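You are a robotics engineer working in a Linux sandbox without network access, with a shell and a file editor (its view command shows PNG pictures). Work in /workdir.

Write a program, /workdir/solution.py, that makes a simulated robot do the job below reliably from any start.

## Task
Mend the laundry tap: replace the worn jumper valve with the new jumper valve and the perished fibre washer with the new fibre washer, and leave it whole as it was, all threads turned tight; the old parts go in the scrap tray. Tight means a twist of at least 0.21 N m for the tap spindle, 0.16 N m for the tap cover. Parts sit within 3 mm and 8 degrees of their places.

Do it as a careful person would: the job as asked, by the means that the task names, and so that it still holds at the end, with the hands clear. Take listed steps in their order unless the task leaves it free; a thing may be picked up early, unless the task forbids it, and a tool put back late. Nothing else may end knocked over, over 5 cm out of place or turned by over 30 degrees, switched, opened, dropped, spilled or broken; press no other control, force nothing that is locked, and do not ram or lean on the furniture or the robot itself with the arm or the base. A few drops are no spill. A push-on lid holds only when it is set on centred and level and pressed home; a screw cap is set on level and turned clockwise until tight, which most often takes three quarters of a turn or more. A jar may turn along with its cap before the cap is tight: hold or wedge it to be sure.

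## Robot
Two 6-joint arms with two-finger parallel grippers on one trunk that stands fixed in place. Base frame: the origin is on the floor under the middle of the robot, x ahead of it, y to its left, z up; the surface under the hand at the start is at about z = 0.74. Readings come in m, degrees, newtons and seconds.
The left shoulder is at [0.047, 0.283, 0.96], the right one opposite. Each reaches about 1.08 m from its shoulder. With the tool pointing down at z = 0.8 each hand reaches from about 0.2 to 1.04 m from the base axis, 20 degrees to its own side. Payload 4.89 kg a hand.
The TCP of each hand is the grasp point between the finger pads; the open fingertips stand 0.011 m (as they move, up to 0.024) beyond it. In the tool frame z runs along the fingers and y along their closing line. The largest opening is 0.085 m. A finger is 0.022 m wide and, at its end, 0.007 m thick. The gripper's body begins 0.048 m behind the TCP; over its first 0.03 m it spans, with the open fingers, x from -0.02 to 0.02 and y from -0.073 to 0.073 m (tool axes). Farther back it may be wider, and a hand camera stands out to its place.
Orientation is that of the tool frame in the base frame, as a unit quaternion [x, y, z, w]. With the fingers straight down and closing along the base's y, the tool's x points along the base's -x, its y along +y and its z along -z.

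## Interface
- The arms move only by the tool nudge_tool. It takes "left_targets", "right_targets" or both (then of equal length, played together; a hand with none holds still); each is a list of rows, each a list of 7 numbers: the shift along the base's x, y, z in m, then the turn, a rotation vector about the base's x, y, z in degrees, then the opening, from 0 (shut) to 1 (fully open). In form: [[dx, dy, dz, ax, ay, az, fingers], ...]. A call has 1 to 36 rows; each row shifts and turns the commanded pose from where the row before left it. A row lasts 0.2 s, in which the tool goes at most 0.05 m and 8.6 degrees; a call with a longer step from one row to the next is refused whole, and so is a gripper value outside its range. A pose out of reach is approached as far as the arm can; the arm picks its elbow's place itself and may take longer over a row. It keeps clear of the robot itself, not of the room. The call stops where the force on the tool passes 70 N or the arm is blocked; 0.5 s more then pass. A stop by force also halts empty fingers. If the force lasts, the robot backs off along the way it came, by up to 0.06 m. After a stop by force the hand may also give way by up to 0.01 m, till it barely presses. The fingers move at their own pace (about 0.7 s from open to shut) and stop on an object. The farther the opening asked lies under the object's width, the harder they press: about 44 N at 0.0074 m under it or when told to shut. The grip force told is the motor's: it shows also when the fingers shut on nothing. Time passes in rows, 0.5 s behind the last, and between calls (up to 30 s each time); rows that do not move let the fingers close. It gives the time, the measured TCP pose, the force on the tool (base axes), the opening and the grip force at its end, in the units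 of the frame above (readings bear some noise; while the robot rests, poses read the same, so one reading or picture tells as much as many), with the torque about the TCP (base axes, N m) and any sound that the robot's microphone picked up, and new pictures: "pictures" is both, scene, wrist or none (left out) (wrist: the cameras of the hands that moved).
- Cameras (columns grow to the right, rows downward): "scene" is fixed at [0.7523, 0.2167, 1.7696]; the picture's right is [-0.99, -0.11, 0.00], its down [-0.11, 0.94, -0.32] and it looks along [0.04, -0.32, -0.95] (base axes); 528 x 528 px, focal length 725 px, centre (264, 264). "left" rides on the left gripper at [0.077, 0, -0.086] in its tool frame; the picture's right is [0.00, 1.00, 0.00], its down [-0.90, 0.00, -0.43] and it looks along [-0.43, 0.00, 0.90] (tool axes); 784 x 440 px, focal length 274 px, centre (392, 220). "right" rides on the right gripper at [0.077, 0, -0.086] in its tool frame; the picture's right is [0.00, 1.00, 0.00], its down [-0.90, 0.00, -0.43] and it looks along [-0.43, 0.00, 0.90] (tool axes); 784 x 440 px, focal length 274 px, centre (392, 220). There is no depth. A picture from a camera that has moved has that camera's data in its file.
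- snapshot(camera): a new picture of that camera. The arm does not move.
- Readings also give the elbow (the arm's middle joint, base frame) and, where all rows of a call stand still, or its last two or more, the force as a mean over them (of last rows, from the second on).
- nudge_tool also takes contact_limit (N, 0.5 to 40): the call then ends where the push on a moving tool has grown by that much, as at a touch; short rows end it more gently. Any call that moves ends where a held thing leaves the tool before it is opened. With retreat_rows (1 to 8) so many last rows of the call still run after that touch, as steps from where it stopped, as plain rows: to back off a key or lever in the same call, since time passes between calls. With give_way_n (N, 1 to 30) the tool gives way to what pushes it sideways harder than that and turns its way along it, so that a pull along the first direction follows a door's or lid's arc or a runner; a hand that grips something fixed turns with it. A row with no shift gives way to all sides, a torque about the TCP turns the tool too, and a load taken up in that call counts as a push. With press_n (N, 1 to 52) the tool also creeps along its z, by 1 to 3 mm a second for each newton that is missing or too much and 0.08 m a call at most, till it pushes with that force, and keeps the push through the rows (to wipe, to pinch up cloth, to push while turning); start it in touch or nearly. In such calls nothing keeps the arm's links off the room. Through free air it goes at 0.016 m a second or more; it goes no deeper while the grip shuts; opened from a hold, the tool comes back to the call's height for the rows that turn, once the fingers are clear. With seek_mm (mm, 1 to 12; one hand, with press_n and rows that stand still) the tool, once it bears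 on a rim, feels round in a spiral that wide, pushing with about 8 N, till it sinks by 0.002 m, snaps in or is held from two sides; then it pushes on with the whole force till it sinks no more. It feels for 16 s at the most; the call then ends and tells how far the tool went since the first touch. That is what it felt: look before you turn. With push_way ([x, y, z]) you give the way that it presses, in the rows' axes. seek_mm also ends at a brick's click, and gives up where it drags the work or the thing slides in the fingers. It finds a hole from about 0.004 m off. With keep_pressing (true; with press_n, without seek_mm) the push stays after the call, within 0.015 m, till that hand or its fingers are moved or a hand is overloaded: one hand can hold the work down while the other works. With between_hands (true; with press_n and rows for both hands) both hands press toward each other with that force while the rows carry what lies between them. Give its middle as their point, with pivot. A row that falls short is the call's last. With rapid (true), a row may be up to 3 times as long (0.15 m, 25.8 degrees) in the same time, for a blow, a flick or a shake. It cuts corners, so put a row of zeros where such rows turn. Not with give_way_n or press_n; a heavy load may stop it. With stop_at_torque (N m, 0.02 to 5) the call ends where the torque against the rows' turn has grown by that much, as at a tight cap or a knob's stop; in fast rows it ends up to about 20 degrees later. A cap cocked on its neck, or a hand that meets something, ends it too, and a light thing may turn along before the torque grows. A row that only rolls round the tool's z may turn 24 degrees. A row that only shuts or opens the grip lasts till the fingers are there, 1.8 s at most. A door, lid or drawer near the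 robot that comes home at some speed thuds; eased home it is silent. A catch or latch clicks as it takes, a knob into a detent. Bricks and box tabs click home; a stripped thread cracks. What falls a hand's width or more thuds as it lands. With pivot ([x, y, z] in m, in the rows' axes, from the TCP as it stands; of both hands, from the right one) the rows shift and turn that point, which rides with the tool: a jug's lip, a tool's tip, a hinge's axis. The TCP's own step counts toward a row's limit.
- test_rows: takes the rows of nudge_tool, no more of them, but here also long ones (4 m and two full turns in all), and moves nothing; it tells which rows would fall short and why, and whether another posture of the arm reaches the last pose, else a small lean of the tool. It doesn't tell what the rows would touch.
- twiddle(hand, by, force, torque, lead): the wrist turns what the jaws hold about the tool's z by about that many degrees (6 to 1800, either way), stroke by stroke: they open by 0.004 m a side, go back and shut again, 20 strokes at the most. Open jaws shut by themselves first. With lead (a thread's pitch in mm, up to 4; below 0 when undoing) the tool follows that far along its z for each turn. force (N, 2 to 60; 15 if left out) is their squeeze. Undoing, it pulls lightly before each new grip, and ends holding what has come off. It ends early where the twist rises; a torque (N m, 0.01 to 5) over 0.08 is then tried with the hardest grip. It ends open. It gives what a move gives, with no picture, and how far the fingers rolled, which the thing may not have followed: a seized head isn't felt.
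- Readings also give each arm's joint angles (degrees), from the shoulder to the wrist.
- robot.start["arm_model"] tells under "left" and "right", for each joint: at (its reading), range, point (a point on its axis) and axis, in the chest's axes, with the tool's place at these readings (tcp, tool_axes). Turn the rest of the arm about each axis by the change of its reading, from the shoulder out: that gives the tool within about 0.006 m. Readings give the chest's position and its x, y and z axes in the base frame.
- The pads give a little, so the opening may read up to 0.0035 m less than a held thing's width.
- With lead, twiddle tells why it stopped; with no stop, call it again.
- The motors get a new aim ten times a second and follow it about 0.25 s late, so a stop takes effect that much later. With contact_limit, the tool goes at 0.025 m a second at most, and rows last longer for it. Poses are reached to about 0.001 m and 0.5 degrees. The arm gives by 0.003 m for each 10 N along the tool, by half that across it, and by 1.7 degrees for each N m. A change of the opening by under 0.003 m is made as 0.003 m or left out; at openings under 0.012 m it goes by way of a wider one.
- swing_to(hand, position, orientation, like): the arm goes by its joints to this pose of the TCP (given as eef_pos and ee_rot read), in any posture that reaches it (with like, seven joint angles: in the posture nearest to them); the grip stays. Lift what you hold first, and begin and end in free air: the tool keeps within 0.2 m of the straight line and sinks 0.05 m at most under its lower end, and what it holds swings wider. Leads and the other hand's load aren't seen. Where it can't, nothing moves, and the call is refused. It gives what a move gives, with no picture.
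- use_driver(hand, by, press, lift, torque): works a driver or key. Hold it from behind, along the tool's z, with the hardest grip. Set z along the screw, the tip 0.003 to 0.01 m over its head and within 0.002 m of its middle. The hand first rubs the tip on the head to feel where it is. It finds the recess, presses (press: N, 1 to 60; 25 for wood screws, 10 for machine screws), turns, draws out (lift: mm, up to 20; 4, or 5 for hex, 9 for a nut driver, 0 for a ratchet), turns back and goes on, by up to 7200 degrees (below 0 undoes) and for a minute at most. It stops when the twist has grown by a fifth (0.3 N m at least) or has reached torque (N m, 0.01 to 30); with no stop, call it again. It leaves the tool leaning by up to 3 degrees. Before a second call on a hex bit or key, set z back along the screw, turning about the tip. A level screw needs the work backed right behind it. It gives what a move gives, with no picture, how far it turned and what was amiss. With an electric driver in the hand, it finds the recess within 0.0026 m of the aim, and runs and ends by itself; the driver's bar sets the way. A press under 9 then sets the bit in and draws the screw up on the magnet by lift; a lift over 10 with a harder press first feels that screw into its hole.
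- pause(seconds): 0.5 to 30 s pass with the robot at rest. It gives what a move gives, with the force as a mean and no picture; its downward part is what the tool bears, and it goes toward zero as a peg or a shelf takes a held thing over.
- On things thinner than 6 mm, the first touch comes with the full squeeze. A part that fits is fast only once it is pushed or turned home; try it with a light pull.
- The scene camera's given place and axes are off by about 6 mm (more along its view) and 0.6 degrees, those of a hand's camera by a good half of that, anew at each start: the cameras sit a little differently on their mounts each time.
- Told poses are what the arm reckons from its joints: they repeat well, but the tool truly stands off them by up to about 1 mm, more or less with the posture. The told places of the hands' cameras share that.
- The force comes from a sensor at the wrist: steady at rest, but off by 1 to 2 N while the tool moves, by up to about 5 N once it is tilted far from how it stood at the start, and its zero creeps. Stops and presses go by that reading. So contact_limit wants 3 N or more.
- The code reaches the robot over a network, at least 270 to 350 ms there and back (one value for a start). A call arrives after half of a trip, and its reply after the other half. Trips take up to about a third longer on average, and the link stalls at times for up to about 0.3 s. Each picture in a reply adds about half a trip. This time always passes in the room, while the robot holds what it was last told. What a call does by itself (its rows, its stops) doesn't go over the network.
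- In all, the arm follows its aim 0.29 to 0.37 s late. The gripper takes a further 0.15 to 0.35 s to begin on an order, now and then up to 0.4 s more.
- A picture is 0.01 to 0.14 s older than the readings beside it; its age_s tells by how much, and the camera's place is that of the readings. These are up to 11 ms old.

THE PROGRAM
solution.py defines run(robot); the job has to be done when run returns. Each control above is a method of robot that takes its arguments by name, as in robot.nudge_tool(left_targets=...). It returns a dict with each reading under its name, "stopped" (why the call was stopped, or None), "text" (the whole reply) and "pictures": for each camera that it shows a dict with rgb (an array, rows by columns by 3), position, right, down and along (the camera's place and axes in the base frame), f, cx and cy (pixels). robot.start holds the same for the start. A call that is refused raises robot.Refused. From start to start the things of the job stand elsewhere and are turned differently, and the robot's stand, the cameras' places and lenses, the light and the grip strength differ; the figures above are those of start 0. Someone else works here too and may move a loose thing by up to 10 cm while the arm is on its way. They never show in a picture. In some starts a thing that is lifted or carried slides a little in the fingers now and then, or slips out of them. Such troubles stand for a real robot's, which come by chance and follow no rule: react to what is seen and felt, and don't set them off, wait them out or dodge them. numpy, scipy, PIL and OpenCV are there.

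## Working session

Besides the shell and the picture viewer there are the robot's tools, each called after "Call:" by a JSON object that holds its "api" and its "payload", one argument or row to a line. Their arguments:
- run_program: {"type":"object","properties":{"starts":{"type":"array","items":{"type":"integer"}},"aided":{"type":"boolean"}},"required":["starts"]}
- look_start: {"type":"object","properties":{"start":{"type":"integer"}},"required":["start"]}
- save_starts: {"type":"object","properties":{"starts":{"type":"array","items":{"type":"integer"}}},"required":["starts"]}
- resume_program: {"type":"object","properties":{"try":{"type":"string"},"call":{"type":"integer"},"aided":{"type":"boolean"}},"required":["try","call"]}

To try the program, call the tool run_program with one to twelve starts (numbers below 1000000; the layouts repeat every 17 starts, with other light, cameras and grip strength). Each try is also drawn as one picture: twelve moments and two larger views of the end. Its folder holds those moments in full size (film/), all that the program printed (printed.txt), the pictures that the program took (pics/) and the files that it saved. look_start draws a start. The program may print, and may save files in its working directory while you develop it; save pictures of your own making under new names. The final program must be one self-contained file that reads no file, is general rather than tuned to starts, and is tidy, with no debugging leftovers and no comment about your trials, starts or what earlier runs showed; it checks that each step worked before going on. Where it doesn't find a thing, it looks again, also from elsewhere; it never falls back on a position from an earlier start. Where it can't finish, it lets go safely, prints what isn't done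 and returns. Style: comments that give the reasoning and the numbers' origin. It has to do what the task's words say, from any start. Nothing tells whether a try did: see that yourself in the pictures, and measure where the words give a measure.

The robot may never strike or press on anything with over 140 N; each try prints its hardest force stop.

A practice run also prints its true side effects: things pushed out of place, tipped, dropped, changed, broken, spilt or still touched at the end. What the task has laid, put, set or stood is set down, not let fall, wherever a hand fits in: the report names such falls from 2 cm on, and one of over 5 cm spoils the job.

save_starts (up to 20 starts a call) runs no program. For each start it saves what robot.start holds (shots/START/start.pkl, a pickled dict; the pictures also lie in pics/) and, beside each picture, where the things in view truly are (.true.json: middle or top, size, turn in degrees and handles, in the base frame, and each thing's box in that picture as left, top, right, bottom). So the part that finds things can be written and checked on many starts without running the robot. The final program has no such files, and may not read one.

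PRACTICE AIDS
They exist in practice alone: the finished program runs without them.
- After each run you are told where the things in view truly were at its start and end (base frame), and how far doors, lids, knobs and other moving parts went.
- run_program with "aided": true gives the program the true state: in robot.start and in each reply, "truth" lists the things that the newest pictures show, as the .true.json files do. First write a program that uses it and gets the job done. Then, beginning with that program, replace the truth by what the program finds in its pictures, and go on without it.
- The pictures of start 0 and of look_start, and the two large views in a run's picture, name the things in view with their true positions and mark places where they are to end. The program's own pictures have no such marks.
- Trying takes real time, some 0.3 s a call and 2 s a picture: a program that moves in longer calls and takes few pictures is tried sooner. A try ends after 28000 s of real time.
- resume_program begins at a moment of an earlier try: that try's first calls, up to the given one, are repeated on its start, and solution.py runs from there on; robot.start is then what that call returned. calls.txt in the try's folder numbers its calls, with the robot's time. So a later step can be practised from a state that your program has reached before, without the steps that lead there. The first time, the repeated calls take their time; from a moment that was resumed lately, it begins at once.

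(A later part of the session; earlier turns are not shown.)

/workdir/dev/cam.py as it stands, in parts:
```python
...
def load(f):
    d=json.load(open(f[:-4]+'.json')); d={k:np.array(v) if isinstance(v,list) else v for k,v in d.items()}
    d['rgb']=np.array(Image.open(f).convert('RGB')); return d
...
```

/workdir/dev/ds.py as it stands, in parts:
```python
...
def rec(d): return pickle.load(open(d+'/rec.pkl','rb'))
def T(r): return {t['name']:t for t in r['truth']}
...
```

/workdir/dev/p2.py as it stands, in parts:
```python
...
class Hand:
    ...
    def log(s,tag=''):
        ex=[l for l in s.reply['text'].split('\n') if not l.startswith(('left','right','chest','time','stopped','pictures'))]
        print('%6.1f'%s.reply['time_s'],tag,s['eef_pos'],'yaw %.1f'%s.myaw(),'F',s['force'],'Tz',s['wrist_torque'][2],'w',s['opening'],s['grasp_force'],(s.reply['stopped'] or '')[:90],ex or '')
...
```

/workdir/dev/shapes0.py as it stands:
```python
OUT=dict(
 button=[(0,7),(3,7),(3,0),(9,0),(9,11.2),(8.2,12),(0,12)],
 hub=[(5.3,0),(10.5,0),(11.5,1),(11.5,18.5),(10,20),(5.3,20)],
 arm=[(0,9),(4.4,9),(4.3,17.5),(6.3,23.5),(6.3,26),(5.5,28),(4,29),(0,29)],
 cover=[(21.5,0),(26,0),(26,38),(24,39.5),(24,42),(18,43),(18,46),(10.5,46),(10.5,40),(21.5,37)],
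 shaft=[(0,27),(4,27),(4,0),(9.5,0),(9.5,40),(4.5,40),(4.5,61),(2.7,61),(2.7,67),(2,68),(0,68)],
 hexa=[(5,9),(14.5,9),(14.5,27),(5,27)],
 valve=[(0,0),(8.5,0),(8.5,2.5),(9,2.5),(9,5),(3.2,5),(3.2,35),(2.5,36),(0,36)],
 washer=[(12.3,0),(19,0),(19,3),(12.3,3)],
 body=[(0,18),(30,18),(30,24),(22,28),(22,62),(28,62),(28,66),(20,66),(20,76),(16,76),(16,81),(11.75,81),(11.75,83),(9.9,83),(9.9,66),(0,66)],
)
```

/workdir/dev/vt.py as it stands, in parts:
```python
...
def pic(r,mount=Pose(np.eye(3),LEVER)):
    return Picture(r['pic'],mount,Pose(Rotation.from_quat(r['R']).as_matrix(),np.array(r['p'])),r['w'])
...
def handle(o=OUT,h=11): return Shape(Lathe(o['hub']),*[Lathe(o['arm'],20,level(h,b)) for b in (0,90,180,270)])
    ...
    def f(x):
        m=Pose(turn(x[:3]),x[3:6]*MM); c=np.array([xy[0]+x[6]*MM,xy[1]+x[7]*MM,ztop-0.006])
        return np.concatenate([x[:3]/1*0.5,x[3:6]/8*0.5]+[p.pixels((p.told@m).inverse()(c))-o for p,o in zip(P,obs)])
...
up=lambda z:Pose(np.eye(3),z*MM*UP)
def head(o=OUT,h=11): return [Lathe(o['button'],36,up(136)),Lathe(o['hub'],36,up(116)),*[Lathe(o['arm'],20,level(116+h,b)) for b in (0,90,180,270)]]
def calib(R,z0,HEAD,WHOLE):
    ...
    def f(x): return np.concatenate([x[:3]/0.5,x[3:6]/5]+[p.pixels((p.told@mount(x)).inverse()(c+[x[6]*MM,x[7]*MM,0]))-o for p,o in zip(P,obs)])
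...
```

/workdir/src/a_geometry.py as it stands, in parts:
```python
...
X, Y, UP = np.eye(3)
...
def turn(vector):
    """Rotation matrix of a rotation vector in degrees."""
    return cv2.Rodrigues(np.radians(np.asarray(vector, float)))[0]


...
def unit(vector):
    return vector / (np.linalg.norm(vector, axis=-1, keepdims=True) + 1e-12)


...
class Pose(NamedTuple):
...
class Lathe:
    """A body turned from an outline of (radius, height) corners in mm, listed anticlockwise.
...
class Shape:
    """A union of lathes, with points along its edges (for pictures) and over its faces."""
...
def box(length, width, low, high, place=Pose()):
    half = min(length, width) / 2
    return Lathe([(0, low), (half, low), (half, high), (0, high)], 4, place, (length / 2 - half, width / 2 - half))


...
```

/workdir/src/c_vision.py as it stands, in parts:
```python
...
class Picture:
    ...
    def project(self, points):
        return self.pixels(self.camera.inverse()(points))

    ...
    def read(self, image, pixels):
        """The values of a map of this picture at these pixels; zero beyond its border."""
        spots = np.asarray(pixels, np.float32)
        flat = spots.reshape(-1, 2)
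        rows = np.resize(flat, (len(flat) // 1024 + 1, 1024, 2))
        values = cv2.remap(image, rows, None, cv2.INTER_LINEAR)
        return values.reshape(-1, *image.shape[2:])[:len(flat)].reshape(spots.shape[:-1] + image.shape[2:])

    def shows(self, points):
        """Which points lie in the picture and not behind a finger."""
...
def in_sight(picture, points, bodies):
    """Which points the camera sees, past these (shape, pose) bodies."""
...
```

```bash
cd /workdir && cat >> dev/vt.py <<'EOF'
def shapes(o=OUT,h=11):
    v=Shape(Lathe(o['valve'],24)); w=Shape(Lathe(o['washer']))
    return {'tap button':Shape(Lathe(o['button'],24)),'cross handle':handle(o,h),'tap cover':Shape(Lathe(o['cover'])),'tap spindle':Shape(Lathe(o['shaft'],24),Lathe(o['hexa'],6)),'jumper valve':v,'worn jumper valve':v,'fibre washer':w,'perished fibre washer':w}
def chroma(p): return np.dstack([p.log[...,0]-p.log[...,1],p.log[...,1]-p.log[...,2],p.log.mean(2)])
def cal(d):
    C=pickle.load(open('/workdir/dev/cal.pkl','rb')); return [Pose(*a) for a in C[d]]
EOF
python - <<'EOF'
exec(open('dev/vt.py').read())
HEAD=Shape(*head()); W=Shape(*head(),Lathe(OUT['cover'],36,up(66)),box(150,110,0,18))
C=pickle.load(open('dev/cal.pkl','rb')); S=shapes(); D={}
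for d in sorted(glob.glob('runs/024_*')):
    R=rec(d); x0,x,m,tap,P=calib(R,0.749,HEAD,W); C[d]=(tuple(m),tuple(tap))
    c=chroma(P[0]); g=np.array([[a,b,0] for a in np.arange(-0.11,0.1,0.01) for b in (-0.09,-0.08,0.08,0.09)])
    mat=np.median(P[0].read(c,P[0].project(tap(g))),0); print(d[-3:],np.round(x[6:],1),np.round(mat,2),end='; ')
    for r in R:
        if r['tag'].split(' ')[0] not in('hover','parked','survey','lifted','arrived'): continue
        p=pic(r,m); c=chroma(p)-mat; t=T(r)
        def add(n,pts):
            pts=pts[p.shows(pts)]
            if len(pts): D.setdefault(n,[]).append(p.read(c,p.project(pts)))
        n=r['tag'].split(' ',1)[-1]
        if n in t and n in S:
            po=Pose(turn(t[n]['yaw']*UP),np.array(t[n]['centre'])-S[n].middle); f=S[n].faces; fa=po(f[:,0]); w=np.einsum('ij,ij->i',f[:,1]@po.R.T,unit(p.camera.p-fa))
            ok=(w>0)&in_sight(p,fa,[(S[n],po)]); 
            if ok.any(): add(n+('/held' if r['tag'][0] in 'la' else ''),fa[np.random.choice(np.flatnonzero(ok),100,p=w[ok]/w[ok].sum())])
        if r['tag'][0] in 'sh':
            add('mat',tap(g)); add('plate',tap(np.array([[a,b,0.018] for a in np.arange(-0.07,0.07,0.01) for b in (-0.048,0.048)])))
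            add('table',tap(np.array([[a,-0.175,-0.009] for a in np.arange(-0.2,0.1,0.01)])))
            if 'scrap tray' in t: add('tray',np.array(t['scrap tray']['centre'])+np.random.uniform(-0.03,0.03,(30,3))*[1,1,0])
pickle.dump(C,open('dev/cal.pkl','wb')); print()
for n,v in sorted(D.items()):
    v=np.concatenate(v); q=np.percentile(v,[5,25,50,75,95],axis=0); print('%-28s'%n,' a',np.round(q[:,0],2),' b',np.round(q[:,1],2),' L',np.round(q[:,2],1))
EOF
```

```text
107 [-0.   0.1  0.2] [-0.13 -0.1   4.42]; 108 [-0.3 -0.  -0.2] [-0.14 -0.12  4.55]; 109 [-0.2 -0.3 -0.4] [-0.15 -0.1   4.79]; 110 [-0.1 -0.2 -0.2] [-0.12 -0.06  4.47]; 112 [-0.4  1.3 -0. ] [-0.13 -0.09  4.85]; 113 [0.4 0.1 1.2] [-0.1  -0.06  4.76]; 114 [-0.3  0.2  0.2] [-0.11 -0.1   4.54]; 115 [-0.1 -0.3  0.2] [-0.21 -0.15  4.48]; 116 [-0.2  0.3 -0.3] [-0.12 -0.09  4.9 ]; 118 [ 0.1 -0.   0.2] [-0.15 -0.13  5.  ]; 119 [ 0.3 -0.9 -0.5] [-0.16 -0.09  4.92]; 120 [ 0.1 -0.4 -0.6] [-0.11 -0.08  4.66]; 
cross handle                  a [-0.    0.09  0.14  0.15  0.16]  b [0.   0.08 0.12 0.13 0.16]  L [-1.4 -0.2  0.1  0.5  0.7]
cross handle/held             a [-0.    0.1   0.14  0.15  0.18]  b [0.01 0.1  0.13 0.14 0.21]  L [-1.1 -0.3 -0.   0.3  0.6]
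fibre washer                  a [0.45 0.98 1.01 1.04 1.07]  b [0.3  0.31 0.33 0.35 0.4 ]  L [-1.  -0.6 -0.5 -0.3 -0. ]
fibre washer/held             a [0.86 0.96 1.   1.03 1.14]  b [0.24 0.29 0.31 0.33 0.39]  L [-1.7 -1.  -0.6 -0.3 -0.1]
jumper valve                  a [0.24 0.33 0.37 0.4  0.42]  b [0.55 0.93 1.04 1.09 1.2 ]  L [-1.2 -0.7 -0.3  0.1  0.3]
jumper valve/held             a [0.21 0.34 0.4  0.44 0.51]  b [0.32 0.73 1.04 1.22 1.41]  L [-1.8 -1.4 -1.1 -0.9 -0.5]
mat                           a [-0.02 -0.01  0.    0.01  0.13]  b [-0.01 -0.    0.    0.01  0.14]  L [-0.3 -0.   0.   0.1  0.2]
perished fibre washer         a [0.31 0.32 0.33 0.34 0.39]  b [0.26 0.27 0.28 0.3  0.9 ]  L [-1.2 -0.8 -0.6 -0.4 -0.2]
perished fibre washer/held    a [0.27 0.31 0.32 0.34 0.41]  b [0.22 0.25 0.27 0.29 0.66]  L [-2.  -1.2 -0.8 -0.5 -0.3]
plate                         a [-0.12 -0.07 -0.03  0.06  0.13]  b [0.14 0.19 0.24 0.26 0.29]  L [-0.5 -0.3 -0.1  0.1  0.5]
table                         a [-0.04 -0.03 -0.03 -0.01  0.35]  b [0.   0.02 0.02 0.03 1.33]  L [-0.4  0.   0.2  0.4  0.6]
tap button                    a [0.61 1.15 1.24 1.3  1.44]  b [0.04 0.13 0.19 0.22 0.25]  L [-1.4 -1.  -0.7 -0.6 -0.3]
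tap button/held               a [0.56 1.04 1.15 1.25 1.43]  b [0.04 0.13 0.2  0.23 0.29]  L [-2.  -1.5 -1.2 -1.  -0.8]
tap cover                     a [-0.04  0.    0.14  0.15  0.16]  b [-0.01  0.03  0.11  0.12  0.14]  L [-1.6 -0.6  0.2  0.6  0.8]
tap cover/held                a [-0.03  0.04  0.13  0.16  0.2 ]  b [-0.01  0.05  0.11  0.14  0.24]  L [-1.3 -0.5 -0.2  0.1  0.6]
tap spindle                   a [0.18 0.3  0.4  0.44 0.49]  b [0.5  0.81 1.04 1.17 1.4 ]  L [-1.  -0.8 -0.6 -0.3  0.2]
tap spindle/held              a [0.21 0.3  0.39 0.47 0.62]  b [0.57 0.82 1.01 1.21 1.59]  L [-2.  -1.5 -0.9 -0.6 -0.3]
tray                          a [0.17 0.28 0.31 0.33 0.36]  b [0.31 0.83 1.06 1.2  1.29]  L [-0.8 -0.2  0.2  0.4  0.6]
worn jumper valve             a [-0.29 -0.26 -0.21 -0.08  0.27]  b [0.35 0.36 0.41 0.83 1.08]  L [-1.4 -1.  -0.7 -0.4 -0.2]
worn jumper valve/held        a [-0.33 -0.27 -0.14  0.05  0.26]  b [0.18 0.35 0.41 0.68 1.12]  L [-2.5 -1.9 -1.5 -0.9 -0.5]
```

```bash
cd /workdir && ls -la . src dev && wc -l src/* dev/*.py && cat src/a_geometry.py
```

```text
.:
total 48
drwxr-xr-x  8 agent agent  4096 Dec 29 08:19 .
drwxr-xr-x 22 root  root   4096 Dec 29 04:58 ..
drwxr-xr-x  2 agent agent  4096 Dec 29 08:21 dev
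drwxr-xr-x  2 agent agent  4096 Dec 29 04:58 pics
drwxr-xr-x 52 agent agent  4096 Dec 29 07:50 runs
drwxr-xr-x 34 agent agent  4096 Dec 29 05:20 shots
-rw-r--r--  1 agent agent 15006 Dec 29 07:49 solution.py
drwxr-xr-x  2 agent agent  4096 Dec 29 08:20 src
drwxr-xr-x  3 agent agent  4096 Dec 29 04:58 start0

dev:
total 164
drwxr-xr-x 2 agent agent  4096 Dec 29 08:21 .
drwxr-xr-x 8 agent agent  4096 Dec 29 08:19 ..
-rw-r--r-- 1 agent agent  3074 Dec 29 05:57 base.py
-rw-r--r-- 1 agent agent  8505 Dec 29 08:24 cal.pkl
-rw-r--r-- 1 agent agent   693 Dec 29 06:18 cam.py
-rw-r--r-- 1 agent agent  1456 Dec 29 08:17 ds.py
-rw-r--r-- 1 agent agent   749 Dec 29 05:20 e1.py
-rw-r--r-- 1 agent agent  1343 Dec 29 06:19 e10.py
-rw-r--r-- 1 agent agent  1632 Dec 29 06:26 e11.py
-rw-r--r-- 1 agent agent   650 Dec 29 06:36 e12.py
-rw-r--r-- 1 agent agent   101 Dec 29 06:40 e13.py
-rw-r--r-- 1 agent agent   757 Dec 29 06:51 e14.py
-rw-r--r-- 1 agent agent   654 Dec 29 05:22 e2.py
-rw-r--r-- 1 agent agent  1268 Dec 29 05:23 e3.py
-rw-r--r-- 1 agent agent   517 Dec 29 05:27 e4.py
-rw-r--r-- 1 agent agent   511 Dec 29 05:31 e5.py
-rw-r--r-- 1 agent agent   512 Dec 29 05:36 e6.py
-rw-r--r-- 1 agent agent  1247 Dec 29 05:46 e7.py
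-rw-r--r-- 1 agent agent   962 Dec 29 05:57 e8.py
-rw-r--r-- 1 agent agent  1670 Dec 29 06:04 e9.py
-rw-r--r-- 1 agent agent 30806 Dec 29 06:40 layouts.pkl
-rw-r--r-- 1 agent agent   596 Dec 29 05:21 mont.py
-rw-r--r-- 1 agent agent 13517 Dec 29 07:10 p1.py
-rw-r--r-- 1 agent agent 15006 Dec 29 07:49 p2.py
-rw-r--r-- 1 agent agent   714 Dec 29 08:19 shapes0.py
-rw-r--r-- 1 agent agent  3798 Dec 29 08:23 vt.py

src:
total 28
drwxr-xr-x 2 agent agent 4096 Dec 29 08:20 .
drwxr-xr-x 8 agent agent 4096 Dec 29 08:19 ..
-rw-r--r-- 1 agent agent 6461 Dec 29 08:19 a_geometry.py
-rw-r--r-- 1 agent agent 9591 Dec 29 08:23 c_vision.py
  155 src/a_geometry.py
  176 src/c_vision.py
   63 dev/base.py
   14 dev/cam.py
   26 dev/ds.py
   16 dev/e1.py
   19 dev/e10.py
   26 dev/e11.py
   13 dev/e12.py
    2 dev/e13.py
   12 dev/e14.py
   15 dev/e2.py
   24 dev/e3.py
   11 dev/e4.py
   12 dev/e5.py
   12 dev/e6.py
   21 dev/e7.py
   23 dev/e8.py
   29 dev/e9.py
   13 dev/mont.py
  224 dev/p1.py
  240 dev/p2.py
   11 dev/shapes0.py
   51 dev/vt.py
 1208 total
from typing import NamedTuple

import cv2
import numpy as np
from scipy import ndimage
from scipy.spatial.transform import Rotation

MM = 0.001
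X, Y, UP = np.eye(3)


# ---------------------------------------------------------------- geometry

def turn(vector):
    """Rotation matrix of a rotation vector in degrees."""
    return cv2.Rodrigues(np.radians(np.asarray(vector, float)))[0]


def turn_between(start, end):
    """Rotation vector (degrees, base axes) that takes one orientation to another."""
    return Rotation.from_matrix(end @ start.T).as_rotvec(degrees=True)


def unit(vector):
    return vector / (np.linalg.norm(vector, axis=-1, keepdims=True) + 1e-12)


def angle(a, b):
    return float(np.degrees(np.arccos(np.clip(unit(a) @ unit(b), -1, 1))))


def swing(start, end):
    """The shortest rotation from one direction to another."""
    axis = np.cross(start, end)
    return turn(angle(start, end) * (unit(axis) if np.linalg.norm(axis) > 1e-9 else X))


def apart(a, b):
    """Distance of two points, seen from above."""
    return float(np.hypot(*(a - b)[:2]))


def at_height(point, z):
    return np.array([point[0], point[1], z])


class Pose(NamedTuple):
    R: np.ndarray = np.eye(3)
    p: np.ndarray = np.zeros(3)

    def __call__(self, points):
        return points @ self.R.T + self.p

    def __matmul__(self, other):
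        return Pose(self.R @ other.R, self(other.p))

    def inverse(self):
        return Pose(self.R.T, -self.p @ self.R)

    def shifted(self, by):
        return Pose(self.R, self.p + by)

    @property
    def axis(self):
        return self.R[:, 2]

    @property
    def tilt(self):
        return angle(self.axis, UP)


class Lathe:
    """A body turned from an outline of (radius, height) corners in mm, listed anticlockwise.

    With 4 or 6 sides it is a prism, whose radii are measured to the flats. `longer` draws a
    four-sided one out to an oblong, by that many mm at each end of x and y.
    """
    CELL, BORDER = 0.25 * MM, 8

    def __init__(self, outline, sides=36, place=Pose(), longer=(0, 0)):
        self.outline, self.longer = np.array(outline) * MM, np.array(longer) * MM
        self.sides, self.place, self.back = sides, place, place.inverse()
        # Signed distance to the outline, as a picture in (radius, height).
        self.cell = max(self.CELL, np.ptp(self.outline, axis=0).max() / 400)
        self.corner = self.outline.min(0) * [0, 1] - self.BORDER * self.cell
        cells = (self.outline - self.corner) / self.cell
        cells[self.outline[:, 0] == 0, 0] = 0
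        solid = np.zeros(np.ceil(cells.max(0)).astype(int)[::-1] + self.BORDER, np.uint8)
        cv2.fillPoly(solid, [np.round(cells).astype(np.int32)], 1)
        outside, inside = (ndimage.distance_transform_edt(m) for m in (1 - solid, solid))
        self.field = (outside - np.maximum(inside - 1, 0)) * self.cell

    def distance(self, points):
        """Distance of points from the body, below zero inside it."""
        x, y, z = np.moveaxis(self.back(points), -1, 0)
        if self.sides == 4:
            r = np.maximum(np.maximum(abs(x) - self.longer[0], abs(y) - self.longer[1]), 0)
        elif self.sides == 6:
            r = np.maximum(abs(x), 0.5 * abs(x) + 0.866 * abs(y))
        else:
            r = np.hypot(x, y)
        u, v = (r - self.corner[0]) / self.cell + 0.5, (z - self.corner[1]) / self.cell + 0.5
        cu, cv = np.minimum(u, self.field.shape[1] - 1), np.clip(v, 0, self.field.shape[0] - 1)
        return self.field[cv.astype(int), cu.astype(int)] + np.hypot(u - cu, v - cv) * self.cell

    def mesh(self):
        """Its edges as (start, end, one face's normal, the other's) and faces as (middle, area)."""
        around = (np.arange(self.sides) + 0.5) * 2 * np.pi / self.sides
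        ring = np.column_stack([np.cos(around), np.sin(around)])
        ring /= np.cos(np.pi / self.sides) if self.sides < 8 else 1
        here = self.place(np.array([np.column_stack([r * ring + np.sign(r * ring) * self.longer,
                                                     np.full(self.sides, z)]) for r, z in self.outline]))
        beside, above = np.roll(here, -1, 1), np.roll(here, -1, 0)
        across = np.roll(above, -1, 1)
        area = np.cross(across - here, above - beside) / 2
        normal = unit(area)
        edges = np.concatenate([np.stack([here, beside, normal, np.roll(normal, 1, 0)], 2),
                                np.stack([here, above, normal, np.roll(normal, 1, 1)], 2)]).reshape(-1, 4, 3)
        real = np.linalg.norm(edges[:, 2:], axis=2).min(1) > 0.5
        faces = np.stack([(here + beside + above + across) / 4, area], 2).reshape(-1, 2, 3)
        return edges[real], faces[np.linalg.norm(faces[:, 1], axis=1) > 1e-9]


class Shape:
    """A union of lathes, with points along its edges (for pictures) and over its faces."""

    def __init__(self, *lathes, spacing=2.5 * MM):
        self.lathes = lathes
        edges, faces = (np.concatenate(kind) for kind in zip(*(lathe.mesh() for lathe in lathes)))
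        run = edges[:, 1] - edges[:, 0]
        count = np.maximum(np.round(np.linalg.norm(run, axis=1) / spacing), 1).astype(int)
        which = np.repeat(np.arange(len(edges)), count)
        share = np.concatenate([(np.arange(n) + 0.5) / n for n in count])
        points = edges[which, 0] + share[:, None] * run[which]
        outer = self.distance(points) > -0.6 * MM
        self.points, which = points[outer], which[outer]
        self.runs, self.normals = (run / count[:, None])[which], edges[which, 2:]
        # A bend of over 30 degrees shows from any side, a gentler one only as the outline.
        self.sharp = np.einsum("ij,ij->i", self.normals[:, 0], self.normals[:, 1]) < 0.866
        self.faces = faces[self.distance(faces[:, 0]) > -0.6 * MM]
        self.middle = (self.points.min(0) + self.points.max(0)) / 2
        self.radius = np.linalg.norm(self.points - self.middle, axis=1).max()

    def distance(self, points):
        return np.min([lathe.distance(points) for lathe in self.lathes], axis=0)


def box(length, width, low, high, place=Pose()):
    half = min(length, width) / 2
    return Lathe([(0, low), (half, low), (half, high), (0, high)], 4, place, (length / 2 - half, width / 2 - half))


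def level(height, bearing=0):
    """The place of a lathe that lies level at that height (mm) and points along that bearing."""
    return Pose(turn(bearing * UP) @ turn(90 * Y), height * MM * UP)
```

```bash
cd /workdir && cat src/c_vision.py && cat dev/shapes0.py && cat dev/vt.py && cat dev/ds.py
```

```text
# ---------------------------------------------------------------- pictures

def tip_reach(opening):
    """How far the fingertips stand beyond the TCP (felt on the board at these openings)."""
    return float(np.interp(opening / MM, [0, 18, 29, 38, 52, 58, 70, 85],
                           [24.3, 24, 23.5, 22.5, 20.5, 19, 16, 11])) * MM


def finger_blocks(opening):
    """Pad, finger and links of both fingers, each as the 8 corners of a block in tool axes."""
    half, tip = opening / 2 / MM, tip_reach(opening) / MM
    # Two cross-sections each, as (half width in x, inner y, outer y, z), from side views of a gripper.
    blocks = [((11, half, half + 7.5, tip), (11, half, half + 7.5, tip - 38)),
              ((8, half + 7, half + 12, tip - 6), (8, half + 7, half + 15, tip - 38)),
              ((13, half, half + 16, tip - 38), (14, half, half + 30, tip - 54)),
              ((20, half, half + 30, tip - 54), (20, 5, 66 + half / 5, -80))]
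    return np.array([[(sx * x, side * y, z) for x, inner, outer, z in block
                      for sx, y in ((-1, inner), (1, inner), (1, outer), (-1, outer))]
                     for block in blocks for side in (-1, 1)]) * MM


class Picture:
    """A camera picture with its pose, its edges and the part that the fingers leave free."""

    def __init__(self, data, mount=Pose(), tool=None, opening=0.0):
        self.rgb = data["rgb"]
        self.size = np.array(self.rgb.shape[1::-1])
        self.f, self.centre = data["f"], np.array([data["cx"], data["cy"]]) - 0.5
        # A hand camera is placed from the TCP: its own told place strays 1 to 2 mm from that reading.
        self.told = Pose(np.column_stack([data[k] for k in ("right", "down", "along")]),
                         np.array(data["position"]) if tool is None else tool.p)
        self.tool, self.opening = tool, opening
        self.remount(mount)
        smooth = cv2.GaussianBlur(self.rgb.astype(np.float32), (0, 0), 0.6)
        # Edges count relative to the brightness around them, so that shade doesn't weaken them.
        shade = cv2.GaussianBlur(smooth.mean(2), (0, 0), 3)[..., None] + 20
        self.slope = [cv2.Scharr(smooth, cv2.CV_32F, *d) / (32 * shade) for d in ((1, 0), (0, 1))]
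        # For searching: each edge's direction as a complex number of twice its angle, spread a little.
        gx, gy = self.slope
        twice = np.dstack([(gx * gx - gy * gy).mean(2), 2 * (gx * gy).mean(2)])
        twice /= (gx * gx + gy * gy).mean(2)[..., None] + 0.04 ** 2
        self.edges = cv2.GaussianBlur(twice, (0, 0), 1.0).view(np.complex64)[..., 0]
        self.log = np.log(smooth + 6)

    def remount(self, mount):
        self.camera = self.told @ mount
        self.free = np.ones(self.rgb.shape[:2], np.uint8)
        if self.tool is not None:
            for block in finger_blocks(self.opening):
                cv2.fillConvexPoly(self.free, cv2.convexHull(self.project(self.tool(block)).astype(np.int32)), 0)
            self.free[-45:] = 0         # the gripper's body
            self.free = cv2.erode(self.free, np.ones((5, 5), np.uint8))

    def pixels(self, points):
        """Where points that are given in the camera's axes fall."""
        return self.centre + self.f * points[..., :2] / np.maximum(points[..., 2:], 0.02)

    def project(self, points):
        return self.pixels(self.camera.inverse()(points))

    def on_level(self, pixels, z):
        """The points at height z that these pixels show."""
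        rays = np.insert((pixels - self.centre) / self.f, 2, 1, axis=-1) @ self.camera.R.T
        return self.camera.p + rays * (z - self.camera.p[2]) / rays[..., 2:]

    def read(self, image, pixels):
        """The values of a map of this picture at these pixels; zero beyond its border."""
        spots = np.asarray(pixels, np.float32)
        flat = spots.reshape(-1, 2)
        rows = np.resize(flat, (len(flat) // 1024 + 1, 1024, 2))
        values = cv2.remap(image, rows, None, cv2.INTER_LINEAR)
        return values.reshape(-1, *image.shape[2:])[:len(flat)].reshape(spots.shape[:-1] + image.shape[2:])

    def shows(self, points):
        """Which points lie in the picture and not behind a finger."""
        pixels = self.project(points)
        seen = self.read(self.free, pixels) > 0
        if self.tool is not None:       # the camera looks in between the pads
            inside = abs(self.tool.inverse()(points) - [0, 0, 0.01]) < [0.04, self.opening / 2 - 0.5 * MM, 0.05]
            seen |= inside.all(-1)
        return seen & (abs(pixels - self.size / 2) < self.size / 2 - 6).all(-1)


SIGHT_STEPS = np.cumsum(np.linspace(0.8, 8, 40)) * MM      # fine near a point, for thin walls


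def in_sight(picture, points, bodies):
    """Which points the camera sees, past these (shape, pose) bodies."""
    seen = picture.shows(points)
    rays = unit(picture.camera.p - points)
    for shape, pose in bodies:
        back = pose.inverse()
        start, way = back(points), rays @ pose.R
        nearest = np.linalg.norm(np.cross(start - shape.middle, way), axis=1)
        test = np.flatnonzero(seen & (nearest < shape.radius))
        if len(test):
            steps = SIGHT_STEPS[SIGHT_STEPS < np.linalg.norm(start[test] - shape.middle, axis=1).max() + shape.radius]
            seen[test] = shape.distance(start[test, None] + steps[:, None] * way[test, None]).min(1) > -0.3 * MM
    return seen


def outline_points(picture, shape, pose, others=()):
    """The shape's edge points that show: (points, their normals in the picture, pixels each stands for)."""
    facing = np.einsum("ijk,ik->ij", shape.normals, pose.inverse()(picture.camera.p) - shape.points) > 0
    which = np.flatnonzero((facing[:, 0] != facing[:, 1]) | (shape.sharp & facing[:, 0]))
    which = which[in_sight(picture, pose(shape.points[which]), [(shape, pose), *others])]
    points, half = shape.points[which], shape.runs[which] / 2
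    run = picture.project(pose(points + half)) - picture.project(pose(points - half))
    return points, unit(run)[:, ::-1] * [1, -1], np.linalg.norm(run, axis=1)


def edges_near(picture, pixels, normals, blur):
    """For each point the offset (pixels, along its normal) of a like edge, and how sure that is (0 to 1)."""
    steps = np.arange(-np.ceil(2 * blur) - 1, np.ceil(2 * blur) + 1.1, 0.5)
    gx, gy = (picture.read(s, pixels[:, None] + steps[:, None] * normals[:, None]) for s in picture.slope)
    nx, ny = normals.T[:, :, None, None]
    across, along = ((gx * nx + gy * ny) ** 2).mean(2), ((gx * ny - gy * nx) ** 2).mean(2)
    size = np.sqrt(across)
    before, here, after = size[:, :-2], size[:, 1:-1], size[:, 2:]
    peak = (here > before) & (here >= after)
    offset = steps[1:-1] + 0.25 * (after - before) / np.maximum(2 * here - before - after, 1e-6)
    # Grain alone gives slopes of about 0.01; an edge over 30 degrees askew is another thing's.
    sure = np.maximum(across - 3 * along, 0) / (across + along + 0.03 ** 2)
    weight = np.where(peak, sure[:, 1:-1] * np.exp(-0.5 * (offset / blur) ** 2), 0)
    best = np.arange(len(pixels)), weight.argmax(1)
    return np.where(peak[best], offset[best], 0), weight[best]


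def align(pictures, shape, placed, spread, others=(), blurs=(3, 2, 1.4, 1, 0.7), remounted=None):
    """Least squares on edges: the figures x for which the shape at placed(x) fits the pictures best.

    `spread` says how far each figure may be expected to stray from zero. With `remounted`,
    x also moves the camera on its mount.
    """
    x, spread = np.zeros(len(spread)), np.array(spread, float)
    for blur in blurs:
        found = []
        for picture in pictures:
            if remounted:
                picture.remount(remounted(x))
            points, normals, lengths = outline_points(picture, shape, placed(x), others)
            if len(points):
                pixels = picture.project(placed(x)(points))
                offsets, sure = edges_near(picture, pixels, normals, blur)
                found.append((picture, points, normals, pixels + offsets[:, None] * normals, np.sqrt(sure * lengths)))

        def misfit(x):
            pose, rows = placed(x), [x / spread]
            for picture, points, normals, goals, weights in found:
                camera = picture.told @ remounted(x) if remounted else picture.camera
                rows.append(weights * ((picture.pixels((camera.inverse() @ pose)(points)) - goals) * normals).sum(1))
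            return np.concatenate(rows)

        now = misfit(x)
        slopes = np.column_stack([(misfit(x + step) - now) * 1000 for step in np.diag(spread / 1000)])
        x = x - spread * np.linalg.lstsq(slopes, now, rcond=None)[0]
    return x


def slide(image, pixels, weights, reach):
    """Weighted sums of a map over these pixels, for all their even shifts within `reach` pixels."""
    height, width = image.shape
    shifts = np.arange(-reach, reach + 1, 2)
    u, v = (np.clip(np.round(pixels[:, k, None]).astype(int) + shifts, 0, end - 1)
            for k, end in ((0, width), (1, height)))
    return np.tensordot(weights, image[v[:, :, None], u[:, None, :]], 1).real


def edge_scores(picture, shape, pose, reach, others=()):
    """How many pixels of the shape's edges meet like edges in the picture, for each shift of it."""
    points, normals, lengths = outline_points(picture, shape, pose, others)
    twice = (normals[:, 0] - 1j * normals[:, 1]) ** 2
    # A quarter is taken off, so that a pose doesn't win by showing more edges alone.
    return slide(picture.edges, picture.project(pose(points)), twice * lengths, reach) - 0.25 * lengths.sum()
OUT=dict(
 button=[(0,7),(3,7),(3,0),(9,0),(9,11.2),(8.2,12),(0,12)],
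 hub=[(5.3,0),(10.5,0),(11.5,1),(11.5,18.5),(10,20),(5.3,20)],
 arm=[(0,9),(4.4,9),(4.3,17.5),(6.3,23.5),(6.3,26),(5.5,28),(4,29),(0,29)],
 cover=[(21.5,0),(26,0),(26,38),(24,39.5),(24,42),(18,43),(18,46),(10.5,46),(10.5,40),(21.5,37)],
 shaft=[(0,27),(4,27),(4,0),(9.5,0),(9.5,40),(4.5,40),(4.5,61),(2.7,61),(2.7,67),(2,68),(0,68)],
 hexa=[(5,9),(14.5,9),(14.5,27),(5,27)],
 valve=[(0,0),(8.5,0),(8.5,2.5),(9,2.5),(9,5),(3.2,5),(3.2,35),(2.5,36),(0,36)],
 washer=[(12.3,0),(19,0),(19,3),(12.3,3)],
 body=[(0,18),(30,18),(30,24),(22,28),(22,62),(28,62),(28,66),(20,66),(20,76),(16,76),(16,81),(11.75,81),(11.75,83),(9.9,83),(9.9,66),(0,66)],
)
import sys,time; sys.path.insert(0,'/workdir/dev')
from ds import *
from shapes0 import OUT
exec(open('/workdir/src/a_geometry.py').read()); exec(open('/workdir/src/c_vision.py').read())
LEVER=np.array([0,-0.0325,-0.1105])
def pic(r,mount=Pose(np.eye(3),LEVER)):
    return Picture(r['pic'],mount,Pose(Rotation.from_quat(r['R']).as_matrix(),np.array(r['p'])),r['w'])
def overlay(p,shape,pose,others=(),half=None,out=300,raw=False):
    c=pose(shape.middle); u,v=p.project(c); half=half or int(shape.radius*1.15*p.f/p.camera.inverse()(c)[2])+4; sc=out/2/half
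    M=np.array([[sc,0,-(u-half)*sc],[0,sc,-(v-half)*sc]]); im=cv2.warpAffine(p.rgb,M,(out,out),flags=cv2.INTER_CUBIC)
    if raw: return im
    pts,n,l=outline_points(p,shape,pose,others)
    if len(pts):
        px=p.project(pose(pts)); o,s=edges_near(p,px,n,0.8)
        for q,k in zip(px*sc+M[:,2],s): cv2.circle(im,(int(q[0]*8),int(q[1]*8)),8,(0,255,0) if k>0.35 else (255,0,255),-1,cv2.LINE_AA,3)
    return im
def handle(o=OUT,h=11): return Shape(Lathe(o['hub']),*[Lathe(o['arm'],20,level(h,b)) for b in (0,90,180,270)])
def blobcal(R,ztop):
    from scipy.optimize import least_squares
    P=[pic(r) for r in R if r['tag']=='calib']; xy=T([r for r in R if r['tag']=='calib'][0])['tap button']['centre'][:2]; obs=[]
    for p in P:
        m=((p.log[...,0]-p.log[...,1])>0.6).astype(np.uint8); n,lab,st,cen=cv2.connectedComponentsWithStats(m)
        g=p.project(np.array([*xy,ztop-0.006])); k=min((k for k in range(1,n) if st[k,4]>40),key=lambda k:np.linalg.norm(cen[k]-g))
        M=cv2.moments(cv2.convexHull(cv2.findNonZero((lab==k).astype(np.uint8)))); obs.append([M['m10']/M['m00'],M['m01']/M['m00']])
    def f(x):
        m=Pose(turn(x[:3]),x[3:6]*MM); c=np.array([xy[0]+x[6]*MM,xy[1]+x[7]*MM,ztop-0.006])
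        return np.concatenate([x[:3]/1*0.5,x[3:6]/8*0.5]+[p.pixels((p.told@m).inverse()(c))-o for p,o in zip(P,obs)])
    r=least_squares(f,np.zeros(8)); return r.x,np.sqrt((r.fun[6:]**2).mean()),P,xy
def ztouch(d):
    l=[l for l in open(d+'/log.txt') if 'touch button' in l][0]; return float(l.split('[')[1].split(']')[0].split(',')[2])
up=lambda z:Pose(np.eye(3),z*MM*UP)
def head(o=OUT,h=11): return [Lathe(o['button'],36,up(136)),Lathe(o['hub'],36,up(116)),*[Lathe(o['arm'],20,level(116+h,b)) for b in (0,90,180,270)]]
def calib(R,z0,HEAD,WHOLE):
    from scipy.optimize import least_squares
    P=[pic(r) for r in R if r['tag']=='calib']; xy=T([r for r in R if r['tag']=='calib'][0])['tap button']['centre'][:2]; obs=[]
    tap=Pose(np.eye(3),np.array([*xy,z0])); c=tap(HEAD.middle)
    for p in P:
        s=edge_scores(p,HEAD,tap,30); v,u=np.unravel_index(s.argmax(),s.shape); obs.append(p.project(c)+2*np.array([u,v])-30)
    mount=lambda x:Pose(turn(x[:3]),LEVER+x[3:6]*MM)
    def f(x): return np.concatenate([x[:3]/0.5,x[3:6]/5]+[p.pixels((p.told@mount(x)).inverse()(c+[x[6]*MM,x[7]*MM,0]))-o for p,o in zip(P,obs)])
    r=least_squares(f,np.zeros(8),loss='soft_l1'); x0=np.append(r.x,0)
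    placed=lambda x:Pose(turn(x[8]*UP),tap.p+np.append(x0[6:8]+x[6:8],0)*MM)
    x=align(P,WHOLE,placed,[1,1,1,5,5,5,5,5,5],remounted=lambda x:mount(x0+x),blurs=(3,2,2,1.4,1.4,1,1,0.7,0.7))
    for p in P: p.remount(mount(x0+x))
    return x0,x0+x,mount(x0+x),placed(x),P
def shapes(o=OUT,h=11):
    v=Shape(Lathe(o['valve'],24)); w=Shape(Lathe(o['washer']))
    return {'tap button':Shape(Lathe(o['button'],24)),'cross handle':handle(o,h),'tap cover':Shape(Lathe(o['cover'])),'tap spindle':Shape(Lathe(o['shaft'],24),Lathe(o['hexa'],6)),'jumper valve':v,'worn jumper valve':v,'fibre washer':w,'perished fibre washer':w}
def chroma(p): return np.dstack([p.log[...,0]-p.log[...,1],p.log[...,1]-p.log[...,2],p.log.mean(2)])
def cal(d):
    C=pickle.load(open('/workdir/dev/cal.pkl','rb')); return [Pose(*a) for a in C[d]]
import pickle,glob,numpy as np,cv2
from PIL import Image
def rec(d): return pickle.load(open(d+'/rec.pkl','rb'))
def T(r): return {t['name']:t for t in r['truth']}
def proj(c,P):
    q=np.atleast_2d(P)-c['position']; z=q@c['along']
    return np.stack([c['cx']+c['f']*(q@c['right'])/z,c['cy']+c['f']*(q@c['down'])/z],-1)
def crop(c,P,half,sc=2):
    u,v=proj(c,P)[0]; im=Image.fromarray(c['rgb']).crop((int(u)-half,int(v)-half,int(u)+half,int(v)+half))
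    return np.array(im.resize((int(2*half*sc),)*2,Image.LANCZOS))
def mont(ims,cols,out='/tmp/m.png'):
    h=max(i.shape[0] for i in ims); w=max(i.shape[1] for i in ims)
    M=np.zeros((h*((len(ims)+cols-1)//cols),w*cols,3),np.uint8)
    for k,i in enumerate(ims):
        if i.ndim==2: i=np.dstack([i]*3)
        M[(k//cols)*h:(k//cols)*h+i.shape[0],(k%cols)*w:(k%cols)*w+i.shape[1]]=i
    Image.fromarray(M).save(out)
def rect(c,o,ex,ey,hx,hy,ppm=7,grid=5):
    gx=np.arange(-hx*ppm,hx*ppm)/ppm; gy=np.arange(hy*ppm,-hy*ppm,-1)/ppm
    X,Y=np.meshgrid(gx,gy); P=np.array(o)+(X[...,None]*np.array(ex)+Y[...,None]*np.array(ey))/1000
    uv=(proj(c,P.reshape(-1,3))-0.5).reshape(*X.shape,2).astype(np.float32)
    im=cv2.remap(c['rgb'],uv[...,0],uv[...,1],cv2.INTER_CUBIC)
    for x in range(-(hx//grid)*grid,hx,grid):
        for y in range(-(hy//grid)*grid,hy,grid):
            u,v=int((x+hx)*ppm),int((hy-y)*ppm); im[max(v-1,0):v+1,max(u-1,0):u+1]=(0,255,0) if x and y else (255,0,255)
    return im
```

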